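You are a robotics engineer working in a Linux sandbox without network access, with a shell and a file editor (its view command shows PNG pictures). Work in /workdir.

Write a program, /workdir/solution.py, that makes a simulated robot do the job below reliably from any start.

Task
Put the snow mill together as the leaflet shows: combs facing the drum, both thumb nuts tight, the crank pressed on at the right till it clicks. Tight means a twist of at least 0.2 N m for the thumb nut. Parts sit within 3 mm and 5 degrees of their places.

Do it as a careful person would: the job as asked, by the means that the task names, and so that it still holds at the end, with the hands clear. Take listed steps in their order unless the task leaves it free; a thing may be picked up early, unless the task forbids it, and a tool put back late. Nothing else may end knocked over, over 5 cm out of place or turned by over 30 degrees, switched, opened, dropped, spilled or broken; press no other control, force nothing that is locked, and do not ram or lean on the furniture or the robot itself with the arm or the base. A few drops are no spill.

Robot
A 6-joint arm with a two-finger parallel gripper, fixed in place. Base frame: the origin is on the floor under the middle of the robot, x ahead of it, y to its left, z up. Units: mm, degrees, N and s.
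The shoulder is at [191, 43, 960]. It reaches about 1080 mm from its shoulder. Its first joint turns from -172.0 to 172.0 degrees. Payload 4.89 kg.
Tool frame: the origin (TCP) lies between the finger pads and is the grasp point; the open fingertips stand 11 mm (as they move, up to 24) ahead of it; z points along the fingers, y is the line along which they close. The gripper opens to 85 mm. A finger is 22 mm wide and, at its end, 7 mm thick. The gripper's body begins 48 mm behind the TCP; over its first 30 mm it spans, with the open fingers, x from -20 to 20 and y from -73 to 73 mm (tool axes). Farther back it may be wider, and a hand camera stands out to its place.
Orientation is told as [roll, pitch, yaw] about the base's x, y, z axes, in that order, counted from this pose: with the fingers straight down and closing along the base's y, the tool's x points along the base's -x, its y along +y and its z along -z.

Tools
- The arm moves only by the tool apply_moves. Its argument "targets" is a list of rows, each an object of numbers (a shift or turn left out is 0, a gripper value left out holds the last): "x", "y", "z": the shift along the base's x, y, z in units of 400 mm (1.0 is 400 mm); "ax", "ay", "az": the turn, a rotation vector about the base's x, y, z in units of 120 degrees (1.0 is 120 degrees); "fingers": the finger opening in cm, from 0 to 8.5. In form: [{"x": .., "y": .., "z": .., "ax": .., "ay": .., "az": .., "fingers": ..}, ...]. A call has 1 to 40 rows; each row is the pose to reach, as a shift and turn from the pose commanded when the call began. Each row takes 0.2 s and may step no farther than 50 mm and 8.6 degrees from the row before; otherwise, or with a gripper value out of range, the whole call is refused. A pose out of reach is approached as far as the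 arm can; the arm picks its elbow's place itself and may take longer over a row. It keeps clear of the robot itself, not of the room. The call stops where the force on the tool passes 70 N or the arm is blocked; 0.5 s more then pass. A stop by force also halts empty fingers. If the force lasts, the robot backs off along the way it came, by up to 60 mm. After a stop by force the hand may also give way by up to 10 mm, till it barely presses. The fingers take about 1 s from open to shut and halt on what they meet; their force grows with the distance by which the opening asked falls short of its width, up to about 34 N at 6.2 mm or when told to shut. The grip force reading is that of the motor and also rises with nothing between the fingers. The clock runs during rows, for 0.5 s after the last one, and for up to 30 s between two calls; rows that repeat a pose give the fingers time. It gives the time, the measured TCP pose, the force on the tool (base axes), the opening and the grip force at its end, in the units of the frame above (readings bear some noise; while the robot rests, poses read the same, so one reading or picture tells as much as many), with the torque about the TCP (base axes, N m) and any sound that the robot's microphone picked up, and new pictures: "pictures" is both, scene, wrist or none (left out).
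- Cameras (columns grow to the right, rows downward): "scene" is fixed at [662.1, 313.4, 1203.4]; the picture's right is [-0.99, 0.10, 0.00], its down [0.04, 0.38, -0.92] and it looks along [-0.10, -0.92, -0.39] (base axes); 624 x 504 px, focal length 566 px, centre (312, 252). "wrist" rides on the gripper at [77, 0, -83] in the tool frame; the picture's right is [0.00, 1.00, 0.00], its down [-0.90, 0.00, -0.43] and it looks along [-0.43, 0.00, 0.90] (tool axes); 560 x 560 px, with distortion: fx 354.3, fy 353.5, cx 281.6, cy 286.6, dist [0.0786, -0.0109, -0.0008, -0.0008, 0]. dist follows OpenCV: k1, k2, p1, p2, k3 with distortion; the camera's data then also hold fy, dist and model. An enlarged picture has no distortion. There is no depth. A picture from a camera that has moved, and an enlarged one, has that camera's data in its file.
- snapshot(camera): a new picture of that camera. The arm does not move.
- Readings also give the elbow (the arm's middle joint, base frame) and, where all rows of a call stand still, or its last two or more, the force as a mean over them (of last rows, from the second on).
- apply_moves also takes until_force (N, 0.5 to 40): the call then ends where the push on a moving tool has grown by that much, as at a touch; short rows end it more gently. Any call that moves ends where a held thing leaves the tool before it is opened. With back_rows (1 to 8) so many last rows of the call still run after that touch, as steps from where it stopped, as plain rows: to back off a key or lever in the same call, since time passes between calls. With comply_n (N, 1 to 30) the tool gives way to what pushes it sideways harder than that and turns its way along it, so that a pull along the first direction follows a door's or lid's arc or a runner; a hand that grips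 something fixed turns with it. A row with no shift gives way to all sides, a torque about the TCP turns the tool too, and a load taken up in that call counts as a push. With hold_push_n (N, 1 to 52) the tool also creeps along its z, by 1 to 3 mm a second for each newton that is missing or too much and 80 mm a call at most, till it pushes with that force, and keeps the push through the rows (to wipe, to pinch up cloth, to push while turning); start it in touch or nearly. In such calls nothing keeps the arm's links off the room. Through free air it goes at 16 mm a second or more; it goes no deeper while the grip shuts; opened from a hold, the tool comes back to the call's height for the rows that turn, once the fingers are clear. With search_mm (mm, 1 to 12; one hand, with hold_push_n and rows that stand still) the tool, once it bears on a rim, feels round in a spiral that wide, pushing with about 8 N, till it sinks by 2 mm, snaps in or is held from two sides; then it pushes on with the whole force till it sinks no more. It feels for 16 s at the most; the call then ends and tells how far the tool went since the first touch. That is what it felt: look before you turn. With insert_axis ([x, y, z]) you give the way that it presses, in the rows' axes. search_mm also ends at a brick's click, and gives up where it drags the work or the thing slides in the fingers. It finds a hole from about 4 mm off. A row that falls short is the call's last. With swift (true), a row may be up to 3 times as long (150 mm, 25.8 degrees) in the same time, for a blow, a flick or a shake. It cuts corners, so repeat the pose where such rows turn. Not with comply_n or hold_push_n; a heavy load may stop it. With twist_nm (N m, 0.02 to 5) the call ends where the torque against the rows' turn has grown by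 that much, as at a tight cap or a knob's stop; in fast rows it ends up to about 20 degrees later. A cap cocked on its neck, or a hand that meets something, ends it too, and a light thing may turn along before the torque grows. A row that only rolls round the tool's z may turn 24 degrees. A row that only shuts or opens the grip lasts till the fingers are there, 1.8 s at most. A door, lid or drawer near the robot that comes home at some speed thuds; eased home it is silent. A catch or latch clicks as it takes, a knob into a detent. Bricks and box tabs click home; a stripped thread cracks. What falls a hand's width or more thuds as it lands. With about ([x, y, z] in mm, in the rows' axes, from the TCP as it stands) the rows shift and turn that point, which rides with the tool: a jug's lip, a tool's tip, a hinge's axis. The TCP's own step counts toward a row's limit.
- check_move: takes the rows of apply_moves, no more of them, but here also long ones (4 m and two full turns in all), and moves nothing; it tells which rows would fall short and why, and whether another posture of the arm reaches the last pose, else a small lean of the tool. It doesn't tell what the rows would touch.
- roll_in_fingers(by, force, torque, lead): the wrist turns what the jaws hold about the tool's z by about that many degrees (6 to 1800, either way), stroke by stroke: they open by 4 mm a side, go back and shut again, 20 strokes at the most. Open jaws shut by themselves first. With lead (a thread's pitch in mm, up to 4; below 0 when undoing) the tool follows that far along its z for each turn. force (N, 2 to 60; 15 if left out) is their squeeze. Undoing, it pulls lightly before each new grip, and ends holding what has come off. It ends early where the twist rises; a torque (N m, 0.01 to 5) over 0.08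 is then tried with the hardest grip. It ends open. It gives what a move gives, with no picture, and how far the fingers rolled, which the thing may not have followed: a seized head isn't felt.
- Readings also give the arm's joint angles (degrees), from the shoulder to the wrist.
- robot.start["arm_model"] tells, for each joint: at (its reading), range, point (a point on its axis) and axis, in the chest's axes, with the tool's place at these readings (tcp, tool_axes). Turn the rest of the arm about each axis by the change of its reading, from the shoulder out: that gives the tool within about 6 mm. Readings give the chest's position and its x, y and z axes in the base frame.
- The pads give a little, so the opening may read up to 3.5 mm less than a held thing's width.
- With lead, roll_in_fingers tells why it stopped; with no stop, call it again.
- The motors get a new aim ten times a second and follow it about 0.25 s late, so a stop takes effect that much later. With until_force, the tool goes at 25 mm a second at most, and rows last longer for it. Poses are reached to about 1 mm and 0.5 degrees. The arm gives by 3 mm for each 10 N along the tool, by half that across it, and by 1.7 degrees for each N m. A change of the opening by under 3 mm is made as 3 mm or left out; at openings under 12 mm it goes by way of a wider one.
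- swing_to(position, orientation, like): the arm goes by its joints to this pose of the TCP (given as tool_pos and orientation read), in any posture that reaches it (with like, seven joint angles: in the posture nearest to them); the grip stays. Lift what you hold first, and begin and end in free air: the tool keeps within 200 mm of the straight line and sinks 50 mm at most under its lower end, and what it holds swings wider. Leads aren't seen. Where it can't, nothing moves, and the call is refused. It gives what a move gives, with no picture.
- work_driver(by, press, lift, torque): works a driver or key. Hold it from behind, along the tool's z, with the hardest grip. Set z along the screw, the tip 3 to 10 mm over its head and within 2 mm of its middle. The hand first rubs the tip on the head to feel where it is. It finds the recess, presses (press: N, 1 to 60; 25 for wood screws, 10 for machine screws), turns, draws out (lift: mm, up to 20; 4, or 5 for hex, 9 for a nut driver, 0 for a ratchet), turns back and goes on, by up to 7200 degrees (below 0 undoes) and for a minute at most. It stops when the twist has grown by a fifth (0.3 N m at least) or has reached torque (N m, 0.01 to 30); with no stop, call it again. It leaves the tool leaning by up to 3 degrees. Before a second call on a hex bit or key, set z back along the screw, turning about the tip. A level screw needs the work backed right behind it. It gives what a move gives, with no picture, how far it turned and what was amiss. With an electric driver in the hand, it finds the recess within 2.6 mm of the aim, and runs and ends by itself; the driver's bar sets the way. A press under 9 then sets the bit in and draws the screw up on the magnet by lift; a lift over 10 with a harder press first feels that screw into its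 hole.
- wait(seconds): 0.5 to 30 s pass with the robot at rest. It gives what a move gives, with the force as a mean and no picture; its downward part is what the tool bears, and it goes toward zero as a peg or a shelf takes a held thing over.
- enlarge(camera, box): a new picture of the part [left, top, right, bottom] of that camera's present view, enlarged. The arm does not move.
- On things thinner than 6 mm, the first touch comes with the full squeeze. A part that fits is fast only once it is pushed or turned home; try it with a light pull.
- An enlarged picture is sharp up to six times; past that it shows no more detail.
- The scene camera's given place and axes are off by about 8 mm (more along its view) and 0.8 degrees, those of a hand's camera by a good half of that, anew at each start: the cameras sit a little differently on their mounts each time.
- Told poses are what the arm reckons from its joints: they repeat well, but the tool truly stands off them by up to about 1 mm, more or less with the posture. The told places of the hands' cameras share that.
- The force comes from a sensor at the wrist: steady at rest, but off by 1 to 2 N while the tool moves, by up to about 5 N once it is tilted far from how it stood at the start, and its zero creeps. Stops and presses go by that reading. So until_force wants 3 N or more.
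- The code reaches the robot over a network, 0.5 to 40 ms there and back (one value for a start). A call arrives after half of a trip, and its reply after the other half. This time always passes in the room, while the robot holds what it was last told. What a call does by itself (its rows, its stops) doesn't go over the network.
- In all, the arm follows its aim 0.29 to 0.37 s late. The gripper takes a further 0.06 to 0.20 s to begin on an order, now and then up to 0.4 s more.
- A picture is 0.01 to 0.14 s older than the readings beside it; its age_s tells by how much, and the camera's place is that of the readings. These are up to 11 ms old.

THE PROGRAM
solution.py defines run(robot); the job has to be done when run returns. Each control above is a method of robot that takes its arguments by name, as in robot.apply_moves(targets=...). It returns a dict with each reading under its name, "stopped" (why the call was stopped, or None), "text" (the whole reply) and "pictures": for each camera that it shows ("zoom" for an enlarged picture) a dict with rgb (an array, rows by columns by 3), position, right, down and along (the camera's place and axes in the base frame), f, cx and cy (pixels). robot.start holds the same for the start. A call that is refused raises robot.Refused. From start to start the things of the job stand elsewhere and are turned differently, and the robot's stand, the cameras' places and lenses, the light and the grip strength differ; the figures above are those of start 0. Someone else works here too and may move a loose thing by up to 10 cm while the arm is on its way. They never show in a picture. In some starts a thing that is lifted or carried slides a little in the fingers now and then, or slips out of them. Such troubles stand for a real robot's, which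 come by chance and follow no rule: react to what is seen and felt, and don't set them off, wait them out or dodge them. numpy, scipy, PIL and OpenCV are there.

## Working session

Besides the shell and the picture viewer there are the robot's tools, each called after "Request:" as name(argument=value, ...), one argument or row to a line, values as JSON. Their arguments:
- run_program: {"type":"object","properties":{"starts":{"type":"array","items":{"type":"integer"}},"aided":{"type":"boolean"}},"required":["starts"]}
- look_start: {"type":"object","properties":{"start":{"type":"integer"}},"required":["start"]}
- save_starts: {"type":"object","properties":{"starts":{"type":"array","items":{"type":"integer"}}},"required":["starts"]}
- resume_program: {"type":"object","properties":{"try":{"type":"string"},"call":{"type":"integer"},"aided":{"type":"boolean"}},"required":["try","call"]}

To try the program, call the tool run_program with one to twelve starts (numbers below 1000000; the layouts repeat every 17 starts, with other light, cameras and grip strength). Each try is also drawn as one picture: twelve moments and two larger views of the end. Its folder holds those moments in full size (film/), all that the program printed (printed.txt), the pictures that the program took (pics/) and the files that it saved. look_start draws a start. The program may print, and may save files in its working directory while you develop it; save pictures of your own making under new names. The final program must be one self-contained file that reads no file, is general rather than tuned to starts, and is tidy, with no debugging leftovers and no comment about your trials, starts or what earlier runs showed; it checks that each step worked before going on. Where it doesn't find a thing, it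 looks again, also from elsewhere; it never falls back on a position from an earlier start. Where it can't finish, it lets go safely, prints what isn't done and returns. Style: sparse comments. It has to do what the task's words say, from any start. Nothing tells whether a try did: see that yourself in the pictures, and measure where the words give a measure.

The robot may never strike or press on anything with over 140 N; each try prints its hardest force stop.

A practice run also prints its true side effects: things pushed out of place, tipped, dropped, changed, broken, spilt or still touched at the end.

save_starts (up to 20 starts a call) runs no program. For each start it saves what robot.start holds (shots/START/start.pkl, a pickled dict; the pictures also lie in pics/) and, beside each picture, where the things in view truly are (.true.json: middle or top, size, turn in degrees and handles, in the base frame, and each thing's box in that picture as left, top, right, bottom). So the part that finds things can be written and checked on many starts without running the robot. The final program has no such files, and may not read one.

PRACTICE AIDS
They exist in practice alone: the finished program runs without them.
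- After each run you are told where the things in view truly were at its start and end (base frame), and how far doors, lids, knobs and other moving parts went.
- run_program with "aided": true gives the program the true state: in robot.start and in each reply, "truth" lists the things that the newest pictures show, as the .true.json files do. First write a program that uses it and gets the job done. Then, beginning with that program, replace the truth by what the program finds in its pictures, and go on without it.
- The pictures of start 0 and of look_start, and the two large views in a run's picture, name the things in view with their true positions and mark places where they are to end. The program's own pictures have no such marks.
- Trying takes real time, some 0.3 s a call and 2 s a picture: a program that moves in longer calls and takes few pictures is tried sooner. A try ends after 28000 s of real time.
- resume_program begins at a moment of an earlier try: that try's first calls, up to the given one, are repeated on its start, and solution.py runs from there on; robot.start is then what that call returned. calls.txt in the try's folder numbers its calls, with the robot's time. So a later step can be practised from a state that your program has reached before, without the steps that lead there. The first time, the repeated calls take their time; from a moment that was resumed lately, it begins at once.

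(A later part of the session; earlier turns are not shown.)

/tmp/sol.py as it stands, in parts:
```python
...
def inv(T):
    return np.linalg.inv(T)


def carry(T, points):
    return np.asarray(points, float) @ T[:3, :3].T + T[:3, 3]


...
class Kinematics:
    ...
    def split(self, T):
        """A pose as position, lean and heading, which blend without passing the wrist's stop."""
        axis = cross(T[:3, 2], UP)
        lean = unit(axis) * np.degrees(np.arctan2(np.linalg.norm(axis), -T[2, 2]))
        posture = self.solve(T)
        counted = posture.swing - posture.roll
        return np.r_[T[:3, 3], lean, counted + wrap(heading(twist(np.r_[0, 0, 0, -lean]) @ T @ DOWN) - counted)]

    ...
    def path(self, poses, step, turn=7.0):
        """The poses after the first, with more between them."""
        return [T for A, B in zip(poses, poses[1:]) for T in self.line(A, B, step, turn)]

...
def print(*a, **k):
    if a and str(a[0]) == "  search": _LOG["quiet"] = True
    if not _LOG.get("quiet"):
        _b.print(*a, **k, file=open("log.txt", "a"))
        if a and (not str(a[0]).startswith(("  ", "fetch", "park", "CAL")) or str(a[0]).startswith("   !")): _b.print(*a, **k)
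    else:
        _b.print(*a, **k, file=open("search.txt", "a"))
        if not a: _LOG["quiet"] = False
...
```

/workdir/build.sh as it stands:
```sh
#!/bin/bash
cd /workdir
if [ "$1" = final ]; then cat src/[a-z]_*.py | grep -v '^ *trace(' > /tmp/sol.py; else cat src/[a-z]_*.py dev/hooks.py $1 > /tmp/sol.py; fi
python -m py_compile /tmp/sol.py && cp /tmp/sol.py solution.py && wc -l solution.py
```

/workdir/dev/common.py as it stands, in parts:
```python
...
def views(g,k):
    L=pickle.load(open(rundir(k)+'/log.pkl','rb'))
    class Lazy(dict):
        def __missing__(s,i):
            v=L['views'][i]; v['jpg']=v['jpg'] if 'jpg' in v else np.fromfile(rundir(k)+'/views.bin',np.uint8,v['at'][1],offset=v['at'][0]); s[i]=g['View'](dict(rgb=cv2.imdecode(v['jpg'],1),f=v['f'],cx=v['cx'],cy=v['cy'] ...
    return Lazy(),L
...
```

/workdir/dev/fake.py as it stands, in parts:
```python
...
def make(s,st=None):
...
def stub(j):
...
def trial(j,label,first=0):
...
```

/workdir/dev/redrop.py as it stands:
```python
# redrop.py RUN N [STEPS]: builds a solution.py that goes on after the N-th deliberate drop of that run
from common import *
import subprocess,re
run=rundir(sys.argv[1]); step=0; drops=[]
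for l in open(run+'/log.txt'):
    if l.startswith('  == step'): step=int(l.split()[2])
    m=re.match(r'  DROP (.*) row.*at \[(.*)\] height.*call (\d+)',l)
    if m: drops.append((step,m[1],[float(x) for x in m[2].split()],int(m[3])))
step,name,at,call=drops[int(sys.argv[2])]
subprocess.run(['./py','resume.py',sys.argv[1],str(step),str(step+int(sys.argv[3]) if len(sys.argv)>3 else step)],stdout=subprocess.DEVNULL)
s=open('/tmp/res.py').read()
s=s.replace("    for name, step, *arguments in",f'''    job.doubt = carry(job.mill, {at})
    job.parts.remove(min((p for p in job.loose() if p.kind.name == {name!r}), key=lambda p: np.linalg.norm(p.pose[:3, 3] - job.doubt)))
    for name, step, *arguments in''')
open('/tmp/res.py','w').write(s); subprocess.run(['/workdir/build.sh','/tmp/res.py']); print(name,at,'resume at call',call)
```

```bash
cd /workdir/dev; grep DROP ../runs/041_start220/log.txt | nl -v0; grep DROP ../runs/041_start234/log.txt | nl -v0; ./py redrop.py 041_start220 5; grep -n "crank_grasps\|over_tub" ../solution.py
```

```text
     0	  DROP bearing row 10 at [ 34.  -1. 141.] height 133 call 230 view 30
     1	  DROP comb row 8 at [ 20. -84. 170.] height 140 call 512 view 85
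     2	  DROP comb row 6 at [-129. -172.   48.] height 40 call 690 view 114
     3	  DROP comb row 14 at [-107.   -5.  170.] height 140 call 1242 view 160
     4	  DROP keeper row 9 at [110.  86. 112.] height 102 call 2523 view 315
     5	  DROP crank row 15 at [116.  32. 106.] height 87 call 3183 view 384
     6	  DROP lid row 8 at [144. -58. 161.] height 145 call 3324 view 413
     0	  DROP screen row 1 at [-199. -229.   65.] height 54 call 184 view 30
     1	  DROP bearing row 3 at [-113.  -82.  110.] height 102 call 272 view 41
     2	  DROP comb row 1 at [ -37. -179.  113.] height 83 call 393 view 56
     3	  DROP comb row 1 at [-143. -161.   53.] height 38 call 549 view 79
     4	  DROP keeper row 4 at [ -65. -160.   52.] height 42 call 745 view 100
     5	  DROP hopper row 4 at [181.  38. 142.] height 117 call 832 view 111
     6	  DROP thumb nut row 12 at [  1. 127. 140.] height 130 call 918 view 122
     7	  DROP thumb nut row 2 at [-67. 124.  50.] height 41 call 1099 view 137
     8	  DROP crank row 1 at [163. -73.  54.] height 36 call 1311 view 152
     9	  DROP lid row 14 at [ 61. -26. 206.] height 190 call 1441 view 177
2116 solution.py
crank [116.0, 32.0, 106.0] resume at call 3183
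867:def crank_grasps(side):
918:CRANKS = Kind("crank", CRANK, 1, crank_grasps(1) + crank_grasps(-1),
989:        over_tub = np.interp(np.abs(middles).max(1), (40, 55), (25, 0))
990:        return harm + over_tub + np.interp(inside, (-70, -15, 50), (40, 4, 0))
```

Request:
resume_program(
  try="041_start220",
  call=3183,
)

```text
start 220: the program ran to its end; ended at 5418 s after 132 calls; force stops 0; side effects: none; picture: runs/043_start220/film.png
truly, at the start (base frame, mm): snow screen middle [532.0, -250.0, 751.0], turned -118.0 degrees; snow drawer middle [630.0, -522.0, 766.0], turned -36.0 degrees; brass bearing middle [505.0, -687.0, 748.0], turned 121.0 degrees; bearing keeper middle [630.0, -393.0, 750.0], turned -174.0 degrees; steel comb middle [431.0, -384.0, 770.0], turned -75.0 degrees; brass bearing middle [531.0, -465.0, 748.0], turned -136.0 degrees; bearing keeper middle [734.0, -478.0, 750.0], turned 111.0 degrees; steel comb middle [248.0, -444.0, 770.0], turned 16.0 degrees; toothed drum middle [175.0, -549.0, 773.0], turned 137.0 degrees; mill hopper middle [337.0, -799.0, 765.0], turned 90.0 degrees; hopper lid middle [170.0, -696.0, 756.0], turned -97.0 degrees; thumb nut middle [312.0, -476.0, 749.0], turned -47.0 degrees; thumb nut middle [334.0, -531.0, 749.0], turned 15.0 degrees; mill crank middle [262.0, -609.0, 751.0], turned -116.0 degrees
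truly, at the end (base frame, mm): snow screen middle [441.0, -567.0, 817.0], turned -135.0 degrees; snow drawer middle [442.0, -569.0, 772.0], turned -135.0 degrees; brass bearing middle [416.0, -609.0, 832.0], turned -135.0 degrees; bearing keeper middle [482.0, -543.0, 850.0], turned 45.0 degrees; steel comb middle [466.0, -593.0, 848.0], turned 45.0 degrees; bearing keeper middle [417.0, -608.0, 850.0], turned 45.0 degrees; steel comb middle [519.0, -486.0, 770.0], turned -64.0 degrees; toothed drum middle [442.0, -582.0, 841.0], turned -47.0 degrees; mill hopper middle [449.0, -576.0, 885.0], turned -135.0 degrees; hopper lid middle [170.0, -696.0, 756.0], turned -97.0 degrees; thumb nut middle [421.0, -494.0, 873.0], turned -69.0 degrees; thumb nut middle [477.0, -658.0, 873.0], turned 15.0 degrees; mill crank middle [361.0, -618.0, 845.0], turned 135.0 degrees; drum rest middle [181.0, -542.0, 757.0], turned -133.0 degrees; leaflet middle [738.0, -682.0, 873.0], turned -133.0 degrees
cpu 46
```

```bash
cd /workdir; cut -c1-170 runs/043_start220/log.txt
```

```text
  == step 0 call 0 view 0
  review lid 0.92 [ 0.55 -0.19  0.37  0.01  0.   -0.23]
  clumps [array([81., 29., 11.]), array([ 66., -17.,  11.])]
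park crank [-170. -128.   11. -179.   -0.   -4.] 17.0 12 [ 0.  0. 18.] 22
  locate crank 0.57 [ 0.74  0.37 -0.04 -0.   -0.    0.02]
  grip crank 22.0 22 [-0.1  0.5  0.9]
  regard [0.37 0.81 0.71] [-0.58 -0.   -0.44  0.35  1.17 -0.09] [ 0.14  0.24 -0.75]
fetch crank 3.1 3 85.0
  locate crank 0.58 [-1.53 -0.44  0.1  -0.   -0.    0.08]
  grip crank 82.8 82.8 [0.2 0.5 1.9]
  regard [0.37 0.73 0.6 ] [-0.64 -0.16  0.04 -0.15  1.22  0.05] [ 0.    0.33 -0.34]
  mill [-0.11 -0.05 -0.09 -0.01 -0.    0.05] 0.71
  crank [0. 0.] [ 74.55  -0.65 101.   171.74   0.38   0.12]
  crank [-0.55  0.  ] [ 74.84  -0.65 100.52 171.74  -0.51  -0.09]
  crank [ 0.   -0.55] [ 75.2   -0.15 100.21 172.14  -0.08   0.09]
  crank [0.   0.55] [ 74.78  -0.5  100.78 172.24   0.07  -0.05]
  crank [0.55 0.  ] [ 76.22   0.76 100.42 171.84   0.11  -0.35]
  crank [-0.55 -0.55] [ 75.67  -0.38  99.38 172.14   0.05   0.25]
  crank [-0.55  0.55] [ 69.45  -0.69 100.69 171.64   0.1   -0.2 ]
  press 8 [ 65.13  -0.92 100.73 171.54   0.11  -0.2 ] 
   ~ 5404.4 120 {'heard': 'snap'}
  press 14 [ 61.29  -0.93 100.64 172.04  -0.57   0.66] snap
  hangs [ 59.8   0.  100.  179.    0.    0. ] 0.6075880825396944
  confirm crank [ 0.43  0.24  0.91 -1.29  0.05  1.03] 0.65 0.59
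cpu 46
```

View /workdir/runs/043_start220/film.png

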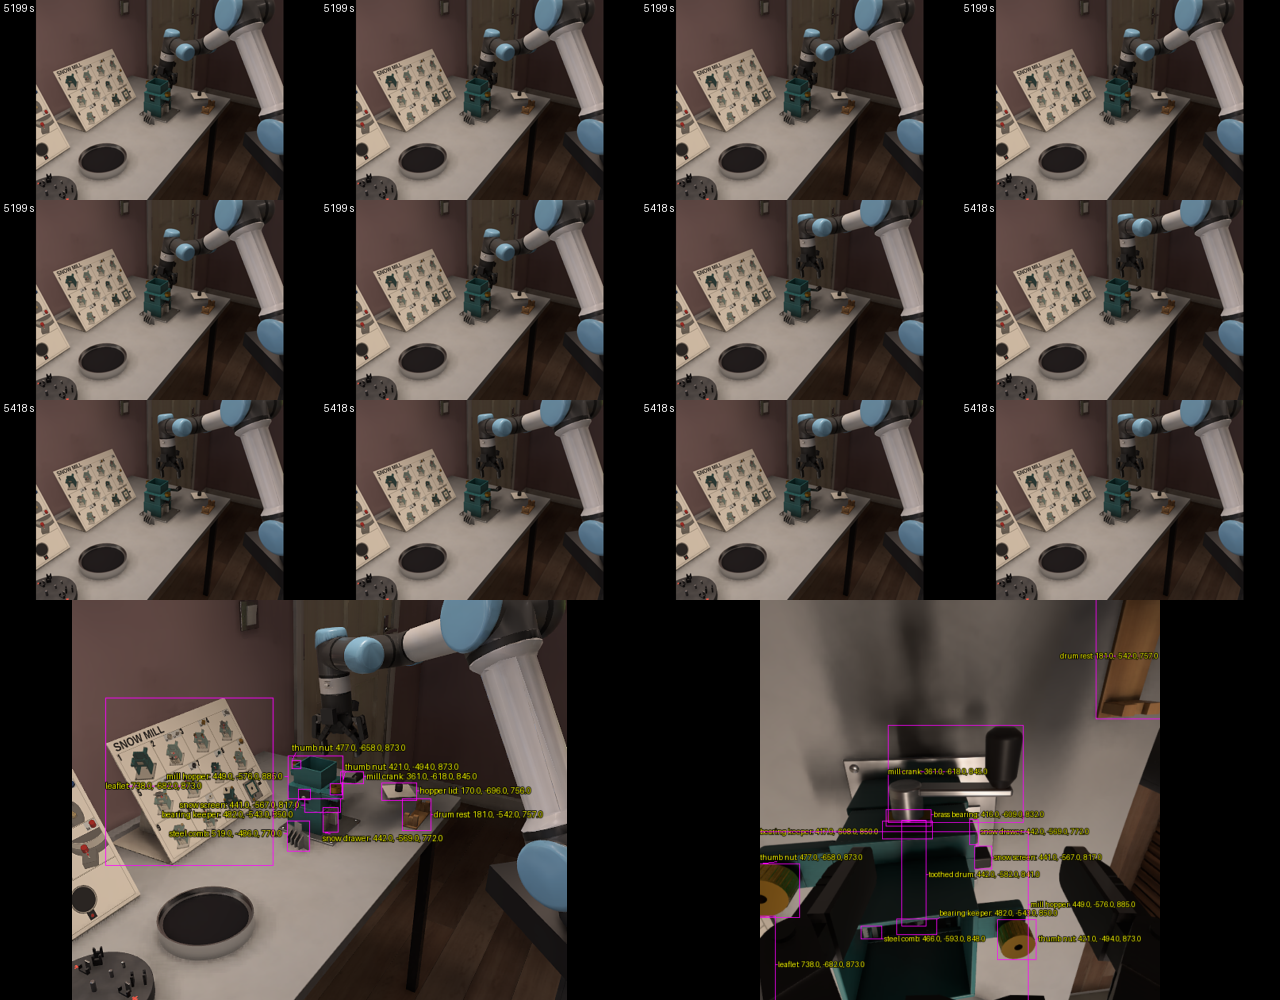

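```bash
cd /workdir/dev; ./py redrop.py 041_start234 8
```

```text
2116 solution.py
crank [163.0, -73.0, 54.0] resume at call 1311
```

Request:
resume_program(
  try="041_start234",
  call=1311,
)

```text
start 234: the program ran to its end; ended at 2543 s after 98 calls; force stops 0; side effects: none; picture: runs/044_start234/film.png
truly, at the start (base frame, mm): snow screen middle [575.0, -223.0, 751.0], turned -51.0 degrees; snow drawer middle [777.0, -376.0, 766.0], turned -50.0 degrees; brass bearing middle [643.0, -384.0, 748.0], turned 139.0 degrees; bearing keeper middle [543.0, -317.0, 750.0], turned -144.0 degrees; steel comb middle [514.0, -355.0, 770.0], turned 132.0 degrees; brass bearing middle [591.0, -360.0, 748.0], turned -31.0 degrees; bearing keeper middle [385.0, -428.0, 750.0], turned -158.0 degrees; steel comb middle [441.0, -368.0, 770.0], turned 133.0 degrees; toothed drum middle [219.0, -577.0, 773.0], turned 127.0 degrees; mill hopper middle [443.0, -713.0, 765.0], turned 140.0 degrees; hopper lid middle [268.0, -657.0, 756.0], turned -130.0 degrees; thumb nut middle [649.0, -444.0, 749.0], turned -130.0 degrees; thumb nut middle [437.0, -451.0, 749.0], turned -46.0 degrees; mill crank middle [382.0, -579.0, 751.0], turned -117.0 degrees; drum rest middle [226.0, -571.0, 757.0], turned -143.0 degrees
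truly, at the end (base frame, mm): snow screen middle [547.0, -532.0, 817.0], turned -135.0 degrees; snow drawer middle [548.0, -534.0, 772.0], turned -135.0 degrees; brass bearing middle [588.0, -508.0, 832.0], turned -135.0 degrees; bearing keeper middle [523.0, -574.0, 850.0], turned -135.0 degrees; steel comb middle [539.0, -524.0, 848.0], turned -135.0 degrees; brass bearing middle [523.0, -574.0, 832.0], turned 45.0 degrees; bearing keeper middle [588.0, -508.0, 850.0], turned -135.0 degrees; steel comb middle [571.0, -557.0, 848.0], turned 45.0 degrees; toothed drum middle [550.0, -546.0, 840.0], turned 135.0 degrees; mill hopper middle [555.0, -540.0, 885.0], turned -135.0 degrees; hopper lid middle [268.0, -657.0, 756.0], turned -130.0 degrees; thumb nut middle [527.0, -459.0, 873.0], turned 151.0 degrees; thumb nut middle [583.0, -623.0, 873.0], turned -63.0 degrees; mill crank middle [492.0, -605.0, 808.0], turned -44.0 degrees; leaflet middle [799.0, -639.0, 873.0], turned -132.0 degrees; drum rest middle [225.0, -571.0, 757.0], turned -143.0 degrees
truly, parts that move: light switch rocker turns from -7 (shut) to 7 (open) degrees: 7 at the start, 7 to 7 on the way, 7 at the end
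cpu 43
```

```bash
cd /workdir/dev; cat > t5.py <<'E'
from fake import *
def watch(j,out):
    go=j.arm.go
    def g2(*path,**k):
        if j.held and sys._getframe(1).f_code.co_name=='travel':
            P=j.kin.path([j.arm.tool,*path],10); M=np.array([carry(inv(j.mill)@T@j.hold,j.held.kind.model.middle) for T in P])
            d=min(cv2.pointPolygonTest(j.ground,(float(p[0]),float(p[1])),True) for p in M); L=np.linalg.norm(np.diff(M,axis=0),axis=1)
            out.append((j.held.kind.name,round(d),round(L.sum()),round(M[:,2].max()),round(L[np.abs(M[1:,:2]).max(1)<45].sum())))
        return go(*path,**k)
    j.arm.go=g2
for a in sys.argv[1:]:
    out=[]
    if 'start' in a:
        V,L=views(g,a); j=stub(make(int(a.split('start')[1]),L['states'][0]))
    else: j=stub(make(int(a)))
    watch(j,out); trial(j,a)
    print('    total',sum(o[2] for o in out),'odd:',[o for o in out if o[1]<-25 or o[2]>650 or (o[4]>15 and o[0] in('bearing','keeper','thumb nut','crank'))],flush=True)
E
(./py t5.py 041_start224 0 1 2 3 4 5 6 7 > /tmp/a.txt &  ./py t5.py 8 9 10 11 12 13 14 15 16 > /tmp/b.txt; wait); cat /tmp/a.txt /tmp/b.txt | cut -c1-330
```

```text
041_start224 12 s; 
    total 5314 odd: [('screen', -41, 427, 101, 0)]
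0 43 s; park comb ; park thumb nut ; park bearing ; thumb nut 5.0 8 35.2;   span 30 -50 5.499907
    total 5679 odd: []
1 51 s; park comb ; park thumb nut 
    total 5989 odd: [('drawer', -42, 662, 71, 0), ('bearing', 80, 314, 167, 55), ('keeper', 5, 664, 168, 0)]
2 29 s; park thumb nut ; park thumb nut ; park crank 
    total 6741 odd: [('crank', 7, 692, 106, 0)]
3 13 s; 
    total 5313 odd: [('screen', -41, 427, 101, 0)]
4 17 s; park thumb nut ; keeper 4.2 6 27.2; hopper 8.1 18 85.0;   span 40 -30 5.499997
    total 5829 odd: [('drawer', -4, 656, 101, 0), ('keeper', 4, 716, 168, 0)]
5 80 s; park thumb nut ; park comb ; park bearing ; park thumb nut 
    total 5961 odd: [('bearing', 81, 335, 167, 52)]
6 15 s; park comb 
    total 5857 odd: [('keeper', 48, 710, 168, 0)]
7 21 s; park thumb nut ; park comb ; park thumb nut ; hopper 4.0 6 85.0
    total 6056 odd: [('keeper', 6, 778, 168, 0), ('thumb nut', 3, 678, 165, 0)]
8 15 s; park bearing 
    total 5552 odd: []
9 49 s; park thumb nut ; bearing 8.1 24 35.2; park keeper ;   span 70 -20 5.499999
    total 5133 odd: [('keeper', 3, 271, 168, 31), ('keeper', -36, 305, 52, 0)]
10 68 s; park drawer ; park thumb nut ; park comb ; park thumb nut 
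    total 6589 odd: [('keeper', 4, 840, 168, 0), ('thumb nut', -37, 740, 165, 0)]
11 20 s; park thumb nut ; park comb 
    total 4941 odd: [('screen', -33, 344, 101, 0)]
12 28 s; park thumb nut ; park comb ; park keeper ;   span 40 -50 5.499991
    total 5694 odd: []
13 16 s; park thumb nut 
    total 5572 odd: [('thumb nut', -37, 678, 165, 0)]
14 18 s; park comb ; park thumb nut ; keeper 6.0 18 35.2
    total 6049 odd: [('keeper', 5, 821, 168, 0)]
15 63 s; park thumb nut ; park thumb nut ; park keeper 
    total 5545 odd: [('keeper', -40, 283, 52, 0)]
16 45 s; park thumb nut ; park thumb nut ; park bearing 
    total 5974 odd: [('keeper', 4, 813, 168, 0)]
```

```bash
cd /workdir; sed -i 's/np.interp(inside, (-70, -15, 50), (40, 4, 0))/np.interp(inside, (-45, -10, 50), (40, 4, 0))/' src/e_bench.py; cd dev; (./py t5.py 3 11 > /tmp/a.txt &  ./py t5.py 13 9 > /tmp/b.txt; wait); cat /tmp/a.txt /tmp/b.txt | cut -c1-250; cd ..; ./build.sh
```

```text
3 13 s; 
    total 5275 odd: []
11 20 s; park thumb nut ; park comb 
    total 4918 odd: []
13 16 s; park thumb nut 
    total 5566 odd: [('thumb nut', -37, 678, 165, 0)]
9 52 s; park thumb nut ; bearing 8.1 24 35.2; park keeper ;   span 70 -20 5.499999
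    total 5133 odd: [('keeper', 3, 271, 168, 31), ('keeper', -36, 305, 52, 0)]
2103 solution.py
```

Request:
run_program(
  starts=[102,103,104,105,106,107,108,109,110,111,112,113],
)

```text
start 102: the program ran to its end; ended at 1575 s after 900 calls; force stops 0; side effects: none; picture: runs/045_start102/film.png
truly, at the start (base frame, mm): snow screen middle [646.0, -267.0, 751.0], turned -97.0 degrees; snow drawer middle [756.0, -569.0, 766.0], turned -155.0 degrees; brass bearing middle [670.0, -425.0, 748.0], turned -57.0 degrees; bearing keeper middle [739.0, -391.0, 750.0], turned 155.0 degrees; steel comb middle [457.0, -439.0, 770.0], turned 162.0 degrees; brass bearing middle [676.0, -683.0, 748.0], turned 47.0 degrees; bearing keeper middle [837.0, -455.0, 750.0], turned 129.0 degrees; steel comb middle [359.0, -514.0, 770.0], turned 154.0 degrees; toothed drum middle [255.0, -593.0, 773.0], turned 123.0 degrees; mill hopper middle [502.0, -763.0, 765.0], turned -126.0 degrees; hopper lid middle [327.0, -705.0, 756.0], turned -121.0 degrees; thumb nut middle [569.0, -450.0, 749.0], turned -160.0 degrees; thumb nut middle [446.0, -519.0, 749.0], turned 1.0 degrees; mill crank middle [422.0, -620.0, 751.0], turned -125.0 degrees; drum rest middle [262.0, -587.0, 757.0], turned -147.0 degrees
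truly, at the end (base frame, mm): snow screen middle [582.0, -567.0, 817.0], turned -135.0 degrees; snow drawer middle [584.0, -569.0, 772.0], turned -135.0 degrees; brass bearing middle [623.0, -543.0, 832.0], turned 45.0 degrees; bearing keeper middle [623.0, -544.0, 850.0], turned 45.0 degrees; toothed drum middle [585.0, -582.0, 840.0], turned 135.0 degrees; mill hopper middle [590.0, -576.0, 885.0], turned -135.0 degrees; hopper lid middle [591.0, -576.0, 918.0], turned -135.0 degrees; thumb nut middle [562.0, -494.0, 873.0], turned -175.0 degrees; thumb nut middle [619.0, -658.0, 873.0], turned -4.0 degrees; mill crank middle [527.0, -642.0, 808.0], turned -44.0 degrees; leaflet middle [805.0, -782.0, 873.0], turned -136.0 degrees
cpu 110

start 103: the program ran to its end; ended at 1838 s after 1017 calls; force stops 0; side effects: none; picture: runs/045_start103/film.png
truly, at the start (base frame, mm): snow screen middle [354.0, -430.0, 751.0], turned 109.0 degrees; snow drawer middle [492.0, -709.0, 766.0], turned 38.0 degrees; brass bearing middle [490.0, -468.0, 748.0], turned 45.0 degrees; bearing keeper middle [564.0, -632.0, 750.0], turned -43.0 degrees; steel comb middle [239.0, -531.0, 770.0], turned -124.0 degrees; brass bearing middle [256.0, -703.0, 748.0], turned -77.0 degrees; bearing keeper middle [588.0, -495.0, 750.0], turned 91.0 degrees; steel comb middle [154.0, -601.0, 770.0], turned -131.0 degrees; toothed drum middle [27.0, -672.0, 773.0], turned 128.0 degrees; mill hopper middle [269.0, -848.0, 765.0], turned -50.0 degrees; hopper lid middle [84.0, -767.0, 756.0], turned 151.0 degrees; thumb nut middle [454.0, -577.0, 749.0], turned -179.0 degrees; thumb nut middle [419.0, -517.0, 749.0], turned 113.0 degrees; mill crank middle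 [166.0, -684.0, 751.0], turned -137.0 degrees; turntable platter middle [679.0, -297.0, 756.0], turned 45.0 degrees
truly, at the end (base frame, mm): snow screen middle [370.0, -638.0, 817.0], turned -135.0 degrees; snow drawer middle [371.0, -640.0, 772.0], turned -135.0 degrees; brass bearing middle [411.0, -614.0, 832.0], turned -135.0 degrees; bearing keeper middle [411.0, -614.0, 850.0], turned 45.0 degrees; toothed drum middle [372.0, -653.0, 840.0], turned 135.0 degrees; mill hopper middle [378.0, -647.0, 885.0], turned 45.0 degrees; hopper lid middle [377.0, -647.0, 918.0], turned 135.0 degrees; thumb nut middle [350.0, -565.0, 873.0], turned -143.0 degrees; thumb nut middle [407.0, -729.0, 873.0], turned 103.0 degrees; mill crank middle [315.0, -713.0, 808.0], turned -44.0 degrees; leaflet middle [593.0, -862.0, 873.0], turned -135.0 degrees
   ! the keeper was missed by the fingers (call 566, view 84)
cpu 289

start 104: the program ran to its end; ended at 1430 s after 849 calls; force stops 0; side effects: none; picture: runs/045_start104/film.png
truly, at the start (base frame, mm): snow screen middle [556.0, -205.0, 751.0], turned -46.0 degrees; snow drawer middle [684.0, -353.0, 766.0], turned 18.0 degrees; brass bearing middle [298.0, -414.0, 748.0], turned 21.0 degrees; bearing keeper middle [603.0, -425.0, 750.0], turned -49.0 degrees; steel comb middle [445.0, -351.0, 770.0], turned -31.0 degrees; brass bearing middle [631.0, -239.0, 748.0], turned 152.0 degrees; bearing keeper middle [494.0, -291.0, 750.0], turned -47.0 degrees; steel comb middle [357.0, -375.0, 770.0], turned -11.0 degrees; toothed drum middle [129.0, -581.0, 773.0], turned 129.0 degrees; mill hopper middle [367.0, -799.0, 765.0], turned -61.0 degrees; hopper lid middle [252.0,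 -697.0, 756.0], turned -138.0 degrees; thumb nut middle [417.0, -424.0, 749.0], turned 77.0 degrees; thumb nut middle [372.0, -488.0, 749.0], turned -3.0 degrees; mill crank middle [358.0, -614.0, 751.0], turned -132.0 degrees; turntable platter middle [785.0, -191.0, 756.0], turned 45.0 degrees; leaflet middle [706.0, -645.0, 873.0], turned -143.0 degrees
truly, at the end (base frame, mm): snow screen middle [475.0, -532.0, 817.0], turned -135.0 degrees; snow drawer middle [477.0, -534.0, 772.0], turned -135.0 degrees; bearing keeper middle [518.0, -508.0, 850.0], turned -135.0 degrees; brass bearing middle [452.0, -574.0, 832.0], turned -135.0 degrees; bearing keeper middle [452.0, -574.0, 850.0], turned 45.0 degrees; toothed drum middle [479.0, -546.0, 840.0], turned 135.0 degrees; mill hopper middle [484.0, -542.0, 885.0], turned 45.0 degrees; hopper lid middle [484.0, -541.0, 918.0], turned -135.0 degrees; thumb nut middle [456.0, -459.0, 873.0], turned 165.0 degrees; thumb nut middle [513.0, -623.0, 873.0], turned -16.0 degrees; mill crank middle [421.0, -605.0, 808.0], turned -44.0 degrees; leaflet middle [706.0, -645.0, 873.0], turned -143.0 degrees
cpu 67

start 105: the program ran to its end; ended at 1396 s after 790 calls; force stops 0; side effects: none; picture: runs/045_start105/film.png
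truly, at the start (base frame, mm): snow screen middle [586.0, -295.0, 751.0], turned -153.0 degrees; snow drawer middle [655.0, -488.0, 766.0], turned -76.0 degrees; brass bearing middle [779.0, -539.0, 748.0], turned -148.0 degrees; bearing keeper middle [515.0, -365.0, 750.0], turned 54.0 degrees; steel comb middle [380.0, -428.0, 770.0], turned -122.0 degrees; brass bearing middle [466.0, -307.0, 748.0], turned -112.0 degrees; bearing keeper middle [644.0, -646.0, 750.0], turned -159.0 degrees; steel comb middle [302.0, -491.0, 770.0], turned -179.0 degrees; toothed drum middle [200.0, -570.0, 773.0], turned 133.0 degrees; mill hopper middle [419.0, -773.0, 765.0], turned 118.0 degrees; hopper lid middle [239.0, -699.0, 756.0], turned -130.0 degrees; thumb nut middle [526.0, -434.0, 749.0], turned 69.0 degrees; thumb nut middle [464.0, -398.0, 749.0], turned 175.0 degrees; mill crank middle [350.0, -624.0, 751.0], turned -131.0 degrees; drum rest middle [206.0, -563.0, 757.0], turned -137.0 degrees
truly, at the end (base frame, mm): snow screen middle [512.0, -566.0, 817.0], turned -135.0 degrees; snow drawer middle [512.0, -570.0, 772.0], turned -135.0 degrees; bearing keeper middle [553.0, -543.0, 850.0], turned 45.0 degrees; brass bearing middle [552.0, -543.0, 832.0], turned -135.0 degrees; toothed drum middle [514.0, -582.0, 840.0], turned 135.0 degrees; mill hopper middle [520.0, -576.0, 885.0], turned -135.0 degrees; hopper lid middle [520.0, -576.0, 918.0], turned -135.0 degrees; thumb nut middle [491.0, -494.0, 873.0], turned 65.0 degrees; thumb nut middle [548.0, -658.0, 873.0], turned 165.0 degrees; mill crank middle [456.0, -641.0, 808.0], turned -44.0 degrees; leaflet middle [767.0, -743.0, 873.0], turned -136.0 degrees
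cpu 63

start 106: the program ran to its end; ended at 1702 s after 1041 calls; force stops 0; side effects: none; picture: runs/045_start106/film.png
truly, at the start (base frame, mm): snow screen middle [620.0, -494.0, 751.0], turned -127.0 degrees; snow drawer middle [736.0, -612.0, 766.0], turned -147.0 degrees; brass bearing middle [590.0, -335.0, 748.0], turned -126.0 degrees; bearing keeper middle [573.0, -569.0, 750.0], turned 144.0 degrees; steel comb middle [424.0, -531.0, 770.0], turned -132.0 degrees; brass bearing middle [666.0, -354.0, 748.0], turned -98.0 degrees; bearing keeper middle [842.0, -485.0, 750.0], turned 52.0 degrees; steel comb middle [346.0, -612.0, 770.0], turned -135.0 degrees; toothed drum middle [218.0, -720.0, 773.0], turned 129.0 degrees; mill hopper middle [435.0, -913.0, 765.0], turned -50.0 degrees; hopper lid middle [289.0, -837.0, 756.0], turned 44.0 degrees; thumb nut middle [512.0, -513.0, 749.0], turned -29.0 degrees; thumb nut middle [426.0, -590.0, 749.0], turned 43.0 degrees; mill crank middle [375.0, -756.0, 751.0], turned -130.0 degrees; drum rest middle [224.0, -714.0, 757.0], turned -141.0 degrees
truly, at the end (base frame, mm): snow screen middle [547.0, -673.0, 817.0], turned -135.0 degrees; snow drawer middle [548.0, -676.0, 772.0], turned -135.0 degrees; brass bearing middle [588.0, -650.0, 832.0], turned -135.0 degrees; bearing keeper middle [588.0, -650.0, 850.0], turned 45.0 degrees; toothed drum middle [549.0, -688.0, 840.0], turned 135.0 degrees; mill hopper middle [555.0, -682.0, 885.0], turned -135.0 degrees; hopper lid middle [555.0, -682.0, 918.0], turned 45.0 degrees; thumb nut middle [583.0, -764.0, 873.0], turned -61.0 degrees; thumb nut middle [527.0, -600.0, 873.0], turned 31.0 degrees; mill crank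 middle [490.0, -748.0, 808.0], turned -43.0 degrees; leaflet middle [774.0, -835.0, 873.0], turned -132.0 degrees
   ! the bearing was missed by the fingers (call 204, view 28)
cpu 77

start 107: the program ran to its end; ended at 1622 s after 965 calls; force stops 0; side effects: none; picture: runs/045_start107/film.png
truly, at the start (base frame, mm): snow screen middle [611.0, -330.0, 751.0], turned 64.0 degrees; snow drawer middle [622.0, -529.0, 766.0], turned 140.0 degrees; brass bearing middle [501.0, -428.0, 748.0], turned 59.0 degrees; bearing keeper middle [469.0, -372.0, 750.0], turned -132.0 degrees; steel comb middle [345.0, -408.0, 770.0], turned -135.0 degrees; brass bearing middle [397.0, -434.0, 748.0], turned -107.0 degrees; bearing keeper middle [423.0, -270.0, 750.0], turned -89.0 degrees; steel comb middle [268.0, -476.0, 770.0], turned -30.0 degrees; toothed drum middle [157.0, -539.0, 773.0], turned 134.0 degrees; mill hopper middle [353.0, -775.0, 765.0], turned 18.0 degrees; hopper lid middle [152.0, -728.0, 756.0], turned 131.0 degrees; thumb nut middle [505.0, -515.0, 749.0], turned -34.0 degrees; thumb nut middle [363.0, -500.0, 749.0], turned 67.0 degrees; mill crank middle [251.0, -618.0, 751.0], turned -130.0 degrees; drum rest middle [163.0, -532.0, 757.0], turned -136.0 degrees
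truly, at the end (base frame, mm): snow screen middle [440.0, -567.0, 817.0], turned -135.0 degrees; snow drawer middle [441.0, -570.0, 772.0], turned -135.0 degrees; brass bearing middle [482.0, -544.0, 832.0], turned 45.0 degrees; bearing keeper middle [482.0, -544.0, 850.0], turned -135.0 degrees; toothed drum middle [444.0, -582.0, 840.0], turned 135.0 degrees; mill hopper middle [449.0, -576.0, 885.0], turned 45.0 degrees; hopper lid middle [449.0, -576.0, 918.0], turned 135.0 degrees; thumb nut middle [421.0, -494.0, 873.0], turned -1.0 degrees; thumb nut middle [477.0, -658.0, 873.0], turned 13.0 degrees; mill crank middle [386.0, -642.0, 808.0], turned -45.0 degrees; leaflet middle [670.0, -790.0, 873.0], turned -134.0 degrees; drum rest middle [163.0, -532.0, 757.0], turned -136.0 degrees
   ! the thumb nut was missed by the fingers (call 83, view 18)
   ! the screen met something on its way (call 266, view 36)
cpu 158

start 108: the program ran to its end; ended at 1457 s after 856 calls; force stops 0; side effects: none; picture: runs/045_start108/film.png
truly, at the start (base frame, mm): snow screen middle [689.0, -215.0, 751.0], turned 110.0 degrees; snow drawer middle [846.0, -313.0, 766.0], turned 24.0 degrees; brass bearing middle [380.0, -316.0, 748.0], turned -39.0 degrees; bearing keeper middle [510.0, -537.0, 750.0], turned -17.0 degrees; steel comb middle [539.0, -163.0, 770.0], turned 145.0 degrees; brass bearing middle [668.0, -573.0, 748.0], turned 174.0 degrees; bearing keeper middle [779.0, -417.0, 750.0], turned -51.0 degrees; steel comb middle [475.0, -312.0, 770.0], turned -53.0 degrees; toothed drum middle [269.0, -449.0, 773.0], turned 126.0 degrees; mill hopper middle [450.0, -673.0, 765.0], turned 26.0 degrees; hopper lid middle [323.0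, -529.0, 756.0], turned -134.0 degrees; thumb nut middle [550.0, -264.0, 749.0], turned -41.0 degrees; thumb nut middle [456.0, -392.0, 749.0], turned 49.0 degrees; mill crank middle [409.0, -452.0, 751.0], turned -129.0 degrees
truly, at the end (base frame, mm): snow screen middle [582.0, -426.0, 817.0], turned -135.0 degrees; snow drawer middle [583.0, -428.0, 772.0], turned -135.0 degrees; bearing keeper middle [558.0, -467.0, 850.0], turned -135.0 degrees; toothed drum middle [585.0, -440.0, 840.0], turned 135.0 degrees; mill hopper middle [590.0, -434.0, 885.0], turned 45.0 degrees; hopper lid middle [590.0, -435.0, 918.0], turned -135.0 degrees; thumb nut middle [562.0, -353.0, 873.0], turned -57.0 degrees; thumb nut middle [619.0, -517.0, 873.0], turned 29.0 degrees; mill crank middle [527.0, -499.0, 808.0], turned -44.0 degrees; leaflet middle [805.0, -650.0, 873.0], turned -135.0 degrees
cpu 54

start 109: the program ran to its end; ended at 1490 s after 879 calls; force stops 0; side effects: none; picture: runs/045_start109/film.png
truly, at the start (base frame, mm): snow screen middle [587.0, -331.0, 751.0], turned -30.0 degrees; snow drawer middle [656.0, -587.0, 766.0], turned -57.0 degrees; brass bearing middle [272.0, -580.0, 748.0], turned 6.0 degrees; bearing keeper middle [335.0, -512.0, 750.0], turned 90.0 degrees; steel comb middle [517.0, -466.0, 770.0], turned 150.0 degrees; brass bearing middle [602.0, -488.0, 748.0], turned 129.0 degrees; bearing keeper middle [702.0, -440.0, 750.0], turned 101.0 degrees; steel comb middle [367.0, -559.0, 770.0], turned -132.0 degrees; toothed drum middle [212.0, -676.0, 773.0], turned 143.0 degrees; mill hopper middle [494.0, -832.0, 765.0], turned 149.0 degrees; hopper lid middle [292.0, -807.0, 756.0], turned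 -118.0 degrees; thumb nut middle [446.0, -498.0, 749.0], turned -117.0 degrees; thumb nut middle [394.0, -609.0, 749.0], turned 23.0 degrees; mill crank middle [345.0, -699.0, 751.0], turned -139.0 degrees; drum rest middle [217.0, -668.0, 757.0], turned -127.0 degrees
truly, at the end (base frame, mm): snow screen middle [511.0, -638.0, 817.0], turned -135.0 degrees; snow drawer middle [513.0, -640.0, 772.0], turned -135.0 degrees; brass bearing middle [487.0, -680.0, 832.0], turned 45.0 degrees; bearing keeper middle [487.0, -680.0, 850.0], turned 45.0 degrees; toothed drum middle [514.0, -652.0, 840.0], turned 135.0 degrees; mill hopper middle [520.0, -646.0, 885.0], turned 45.0 degrees; hopper lid middle [519.0, -646.0, 918.0], turned -135.0 degrees; thumb nut middle [491.0, -565.0, 873.0], turned -129.0 degrees; thumb nut middle [548.0, -729.0, 873.0], turned 30.0 degrees; mill crank middle [456.0, -711.0, 808.0], turned -42.0 degrees; leaflet middle [782.0, -813.0, 873.0], turned -135.0 degrees
   ! the drawer was missed by the fingers (call 161, view 24)
cpu 101

start 110: the program ran to its end; ended at 1467 s after 896 calls; force stops 0; side effects: none; picture: runs/045_start110/film.png
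truly, at the start (base frame, mm): snow screen middle [599.0, -394.0, 751.0], turned 44.0 degrees; snow drawer middle [670.0, -524.0, 766.0], turned -72.0 degrees; brass bearing middle [405.0, -567.0, 748.0], turned -60.0 degrees; bearing keeper middle [477.0, -371.0, 750.0], turned -31.0 degrees; steel comb middle [498.0, -455.0, 770.0], turned 55.0 degrees; brass bearing middle [503.0, -315.0, 748.0], turned -17.0 degrees; bearing keeper middle [707.0, -658.0, 750.0], turned 21.0 degrees; steel comb middle [324.0, -512.0, 770.0], turned -140.0 degrees; toothed drum middle [210.0, -664.0, 773.0], turned 128.0 degrees; mill hopper middle [418.0, -836.0, 765.0], turned 179.0 degrees; hopper lid middle [240.0, -781.0, 756.0], turned -135.0 degrees; thumb nut middle [523.0, -501.0, 749.0], turned 69.0 degrees; thumb nut middle [366.0, -597.0, 749.0], turned -133.0 degrees; mill crank middle [333.0, -680.0, 751.0], turned -131.0 degrees
truly, at the end (base frame, mm): snow screen middle [511.0, -638.0, 817.0], turned -135.0 degrees; snow drawer middle [512.0, -640.0, 772.0], turned -135.0 degrees; brass bearing middle [553.0, -614.0, 832.0], turned -135.0 degrees; bearing keeper middle [553.0, -614.0, 850.0], turned 45.0 degrees; toothed drum middle [514.0, -653.0, 840.0], turned 135.0 degrees; mill hopper middle [519.0, -647.0, 885.0], turned -135.0 degrees; hopper lid middle [520.0, -647.0, 918.0], turned -135.0 degrees; thumb nut middle [491.0, -565.0, 873.0], turned 52.0 degrees; thumb nut middle [548.0, -729.0, 873.0], turned -134.0 degrees; mill crank middle [456.0, -712.0, 808.0], turned -41.0 degrees; leaflet middle [695.0, -900.0, 873.0], turned -136.0 degrees
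   ! the arm stopped short: stopped in row 9: the held thing left the tool; the commanded pose is now the measured one (call 239, view 32)
   ! the bearing slipped out of the fingers (call 239, view 32)
cpu 80

start 111: the program ran to its end; ended at 1550 s after 885 calls; force stops 0; side effects: none; picture: runs/045_start111/film.png
truly, at the start (base frame, mm): snow screen middle [346.0, -304.0, 751.0], turned 2.0 degrees; snow drawer middle [439.0, -409.0, 766.0], turned -36.0 degrees; brass bearing middle [308.0, -426.0, 748.0], turned 70.0 degrees; bearing keeper middle [450.0, -592.0, 750.0], turned 42.0 degrees; steel comb middle [213.0, -377.0, 770.0], turned -161.0 degrees; brass bearing middle [360.0, -462.0, 748.0], turned 6.0 degrees; bearing keeper middle [379.0, -647.0, 750.0], turned 124.0 degrees; steel comb middle [115.0, -471.0, 770.0], turned 118.0 degrees; toothed drum middle [38.0, -555.0, 773.0], turned 134.0 degrees; mill hopper middle [226.0, -788.0, 765.0], turned -131.0 degrees; hopper lid middle [48.0, -713.0, 756.0], turned -117.0 degrees; thumb nut middle [200.0, -503.0, 749.0], turned 50.0 degrees; thumb nut middle [164.0, -648.0, 749.0], turned -126.0 degrees; mill crank middle [114.0, -585.0, 751.0], turned -133.0 degrees; turntable platter middle [608.0, -226.0, 756.0], turned 45.0 degrees
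truly, at the end (base frame, mm): snow screen middle [298.0, -568.0, 817.0], turned -135.0 degrees; snow drawer middle [300.0, -570.0, 772.0], turned -135.0 degrees; brass bearing middle [341.0, -544.0, 832.0], turned 45.0 degrees; bearing keeper middle [341.0, -544.0, 850.0], turned 45.0 degrees; toothed drum middle [302.0, -582.0, 840.0], turned 135.0 degrees; mill hopper middle [307.0, -576.0, 885.0], turned -135.0 degrees; hopper lid middle [307.0, -577.0, 918.0], turned -45.0 degrees; thumb nut middle [336.0, -658.0, 873.0], turned 76.0 degrees; thumb nut middle [279.0, -494.0, 873.0], turned -139.0 degrees; mill crank middle [245.0, -642.0, 808.0], turned -45.0 degrees; leaflet middle [560.0, -699.0, 873.0], turned -139.0 degrees; drum rest middle [44.0, -549.0, 757.0], turned -136.0 degrees
   ! the arm stopped short: stopped in row 2: the held thing left the tool; the commanded pose is now the measured one (call 449, view 54)
   ! the keeper slipped out of the fingers (call 449, view 54)
cpu 120

start 112: the program ran to its end; ended at 1799 s after 1048 calls; force stops 0; side effects: none; picture: runs/045_start112/film.png
truly, at the start (base frame, mm): snow screen middle [646.0, -436.0, 751.0], turned 121.0 degrees; snow drawer middle [820.0, -492.0, 766.0], turned 30.0 degrees; brass bearing middle [385.0, -456.0, 748.0], turned 38.0 degrees; bearing keeper middle [719.0, -519.0, 750.0], turned -89.0 degrees; steel comb middle [498.0, -460.0, 770.0], turned -144.0 degrees; brass bearing middle [545.0, -383.0, 748.0], turned -27.0 degrees; bearing keeper middle [703.0, -237.0, 750.0], turned 91.0 degrees; steel comb middle [360.0, -505.0, 770.0], turned -23.0 degrees; toothed drum middle [226.0, -619.0, 773.0], turned 135.0 degrees; mill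 hopper middle [398.0, -784.0, 765.0], turned -40.0 degrees; hopper lid middle [280.0, -716.0, 756.0], turned -136.0 degrees; thumb nut middle [577.0, -508.0, 749.0], turned -60.0 degrees; thumb nut middle [423.0, -556.0, 749.0], turned 63.0 degrees; mill crank middle [375.0, -638.0, 751.0], turned -145.0 degrees; drum rest middle [232.0, -611.0, 757.0], turned -135.0 degrees
truly, at the end (base frame, mm): snow screen middle [546.0, -603.0, 817.0], turned -135.0 degrees; snow drawer middle [548.0, -604.0, 772.0], turned -135.0 degrees; bearing keeper middle [588.0, -579.0, 850.0], turned -135.0 degrees; brass bearing middle [588.0, -579.0, 832.0], turned 45.0 degrees; toothed drum middle [549.0, -617.0, 840.0], turned 135.0 degrees; mill hopper middle [555.0, -612.0, 885.0], turned 45.0 degrees; hopper lid middle [555.0, -612.0, 918.0], turned -135.0 degrees; thumb nut middle [527.0, -530.0, 873.0], turned -17.0 degrees; thumb nut middle [583.0, -694.0, 873.0], turned 47.0 degrees; mill crank middle [491.0, -677.0, 808.0], turned -44.0 degrees; leaflet middle [695.0, -891.0, 873.0], turned -137.0 degrees
   ! the drawer met something on its way (call 175, view 25)
   ! the arm stopped short: stopped in row 18: the held thing left the tool; the commanded pose is now the measured one (call 609, view 69)
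   ! the thumb nut slipped out of the fingers (call 609, view 69)
   ! something lies where the thumb nut was to be put down (call 777, view 81)
   ! the thumb nut slipped out of the fingers (call 779, view 81)
   ! the thumb nut was missed by the fingers (call 823, view 88)
cpu 166

start 113: the program ran to its end; ended at 1379 s after 831 calls; force stops 0; side effects: none; picture: runs/045_start113/film.png
truly, at the start (base frame, mm): snow screen middle [582.0, -213.0, 751.0], turned 151.0 degrees; snow drawer middle [677.0, -494.0, 766.0], turned -33.0 degrees; brass bearing middle [308.0, -385.0, 748.0], turned -30.0 degrees; bearing keeper middle [391.0, -556.0, 750.0], turned 58.0 degrees; steel comb middle [462.0, -325.0, 770.0], turned -110.0 degrees; brass bearing middle [394.0, -312.0, 748.0], turned 145.0 degrees; bearing keeper middle [622.0, -419.0, 750.0], turned 64.0 degrees; steel comb middle [329.0, -420.0, 770.0], turned -135.0 degrees; toothed drum middle [214.0, -506.0, 773.0], turned 142.0 degrees; mill hopper middle [467.0, -678.0, 765.0], turned -120.0 degrees; hopper lid middle [248.0, -620.0, 756.0], turned -144.0 degrees; thumb nut middle [539.0, -330.0, 749.0], turned -36.0 degrees; thumb nut middle [392.0, -431.0, 749.0], turned -117.0 degrees; mill crank middle [332.0, -517.0, 751.0], turned -132.0 degrees; turntable platter middle [820.0, -156.0, 756.0], turned 45.0 degrees
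truly, at the end (base frame, mm): snow screen middle [511.0, -497.0, 817.0], turned -135.0 degrees; snow drawer middle [513.0, -498.0, 772.0], turned -135.0 degrees; brass bearing middle [553.0, -473.0, 832.0], turned 45.0 degrees; bearing keeper middle [553.0, -473.0, 850.0], turned 45.0 degrees; toothed drum middle [514.0, -511.0, 840.0], turned 135.0 degrees; mill hopper middle [520.0, -505.0, 885.0], turned -135.0 degrees; hopper lid middle [520.0, -506.0, 918.0], turned -135.0 degrees; thumb nut middle [491.0, -424.0, 873.0], turned -58.0 degrees; thumb nut middle [548.0, -588.0, 873.0], turned -137.0 degrees; mill crank middle [456.0, -570.0, 808.0], turned -44.0 degrees; leaflet middle [734.0, -719.0, 873.0], turned -134.0 degrees
cpu 58
```

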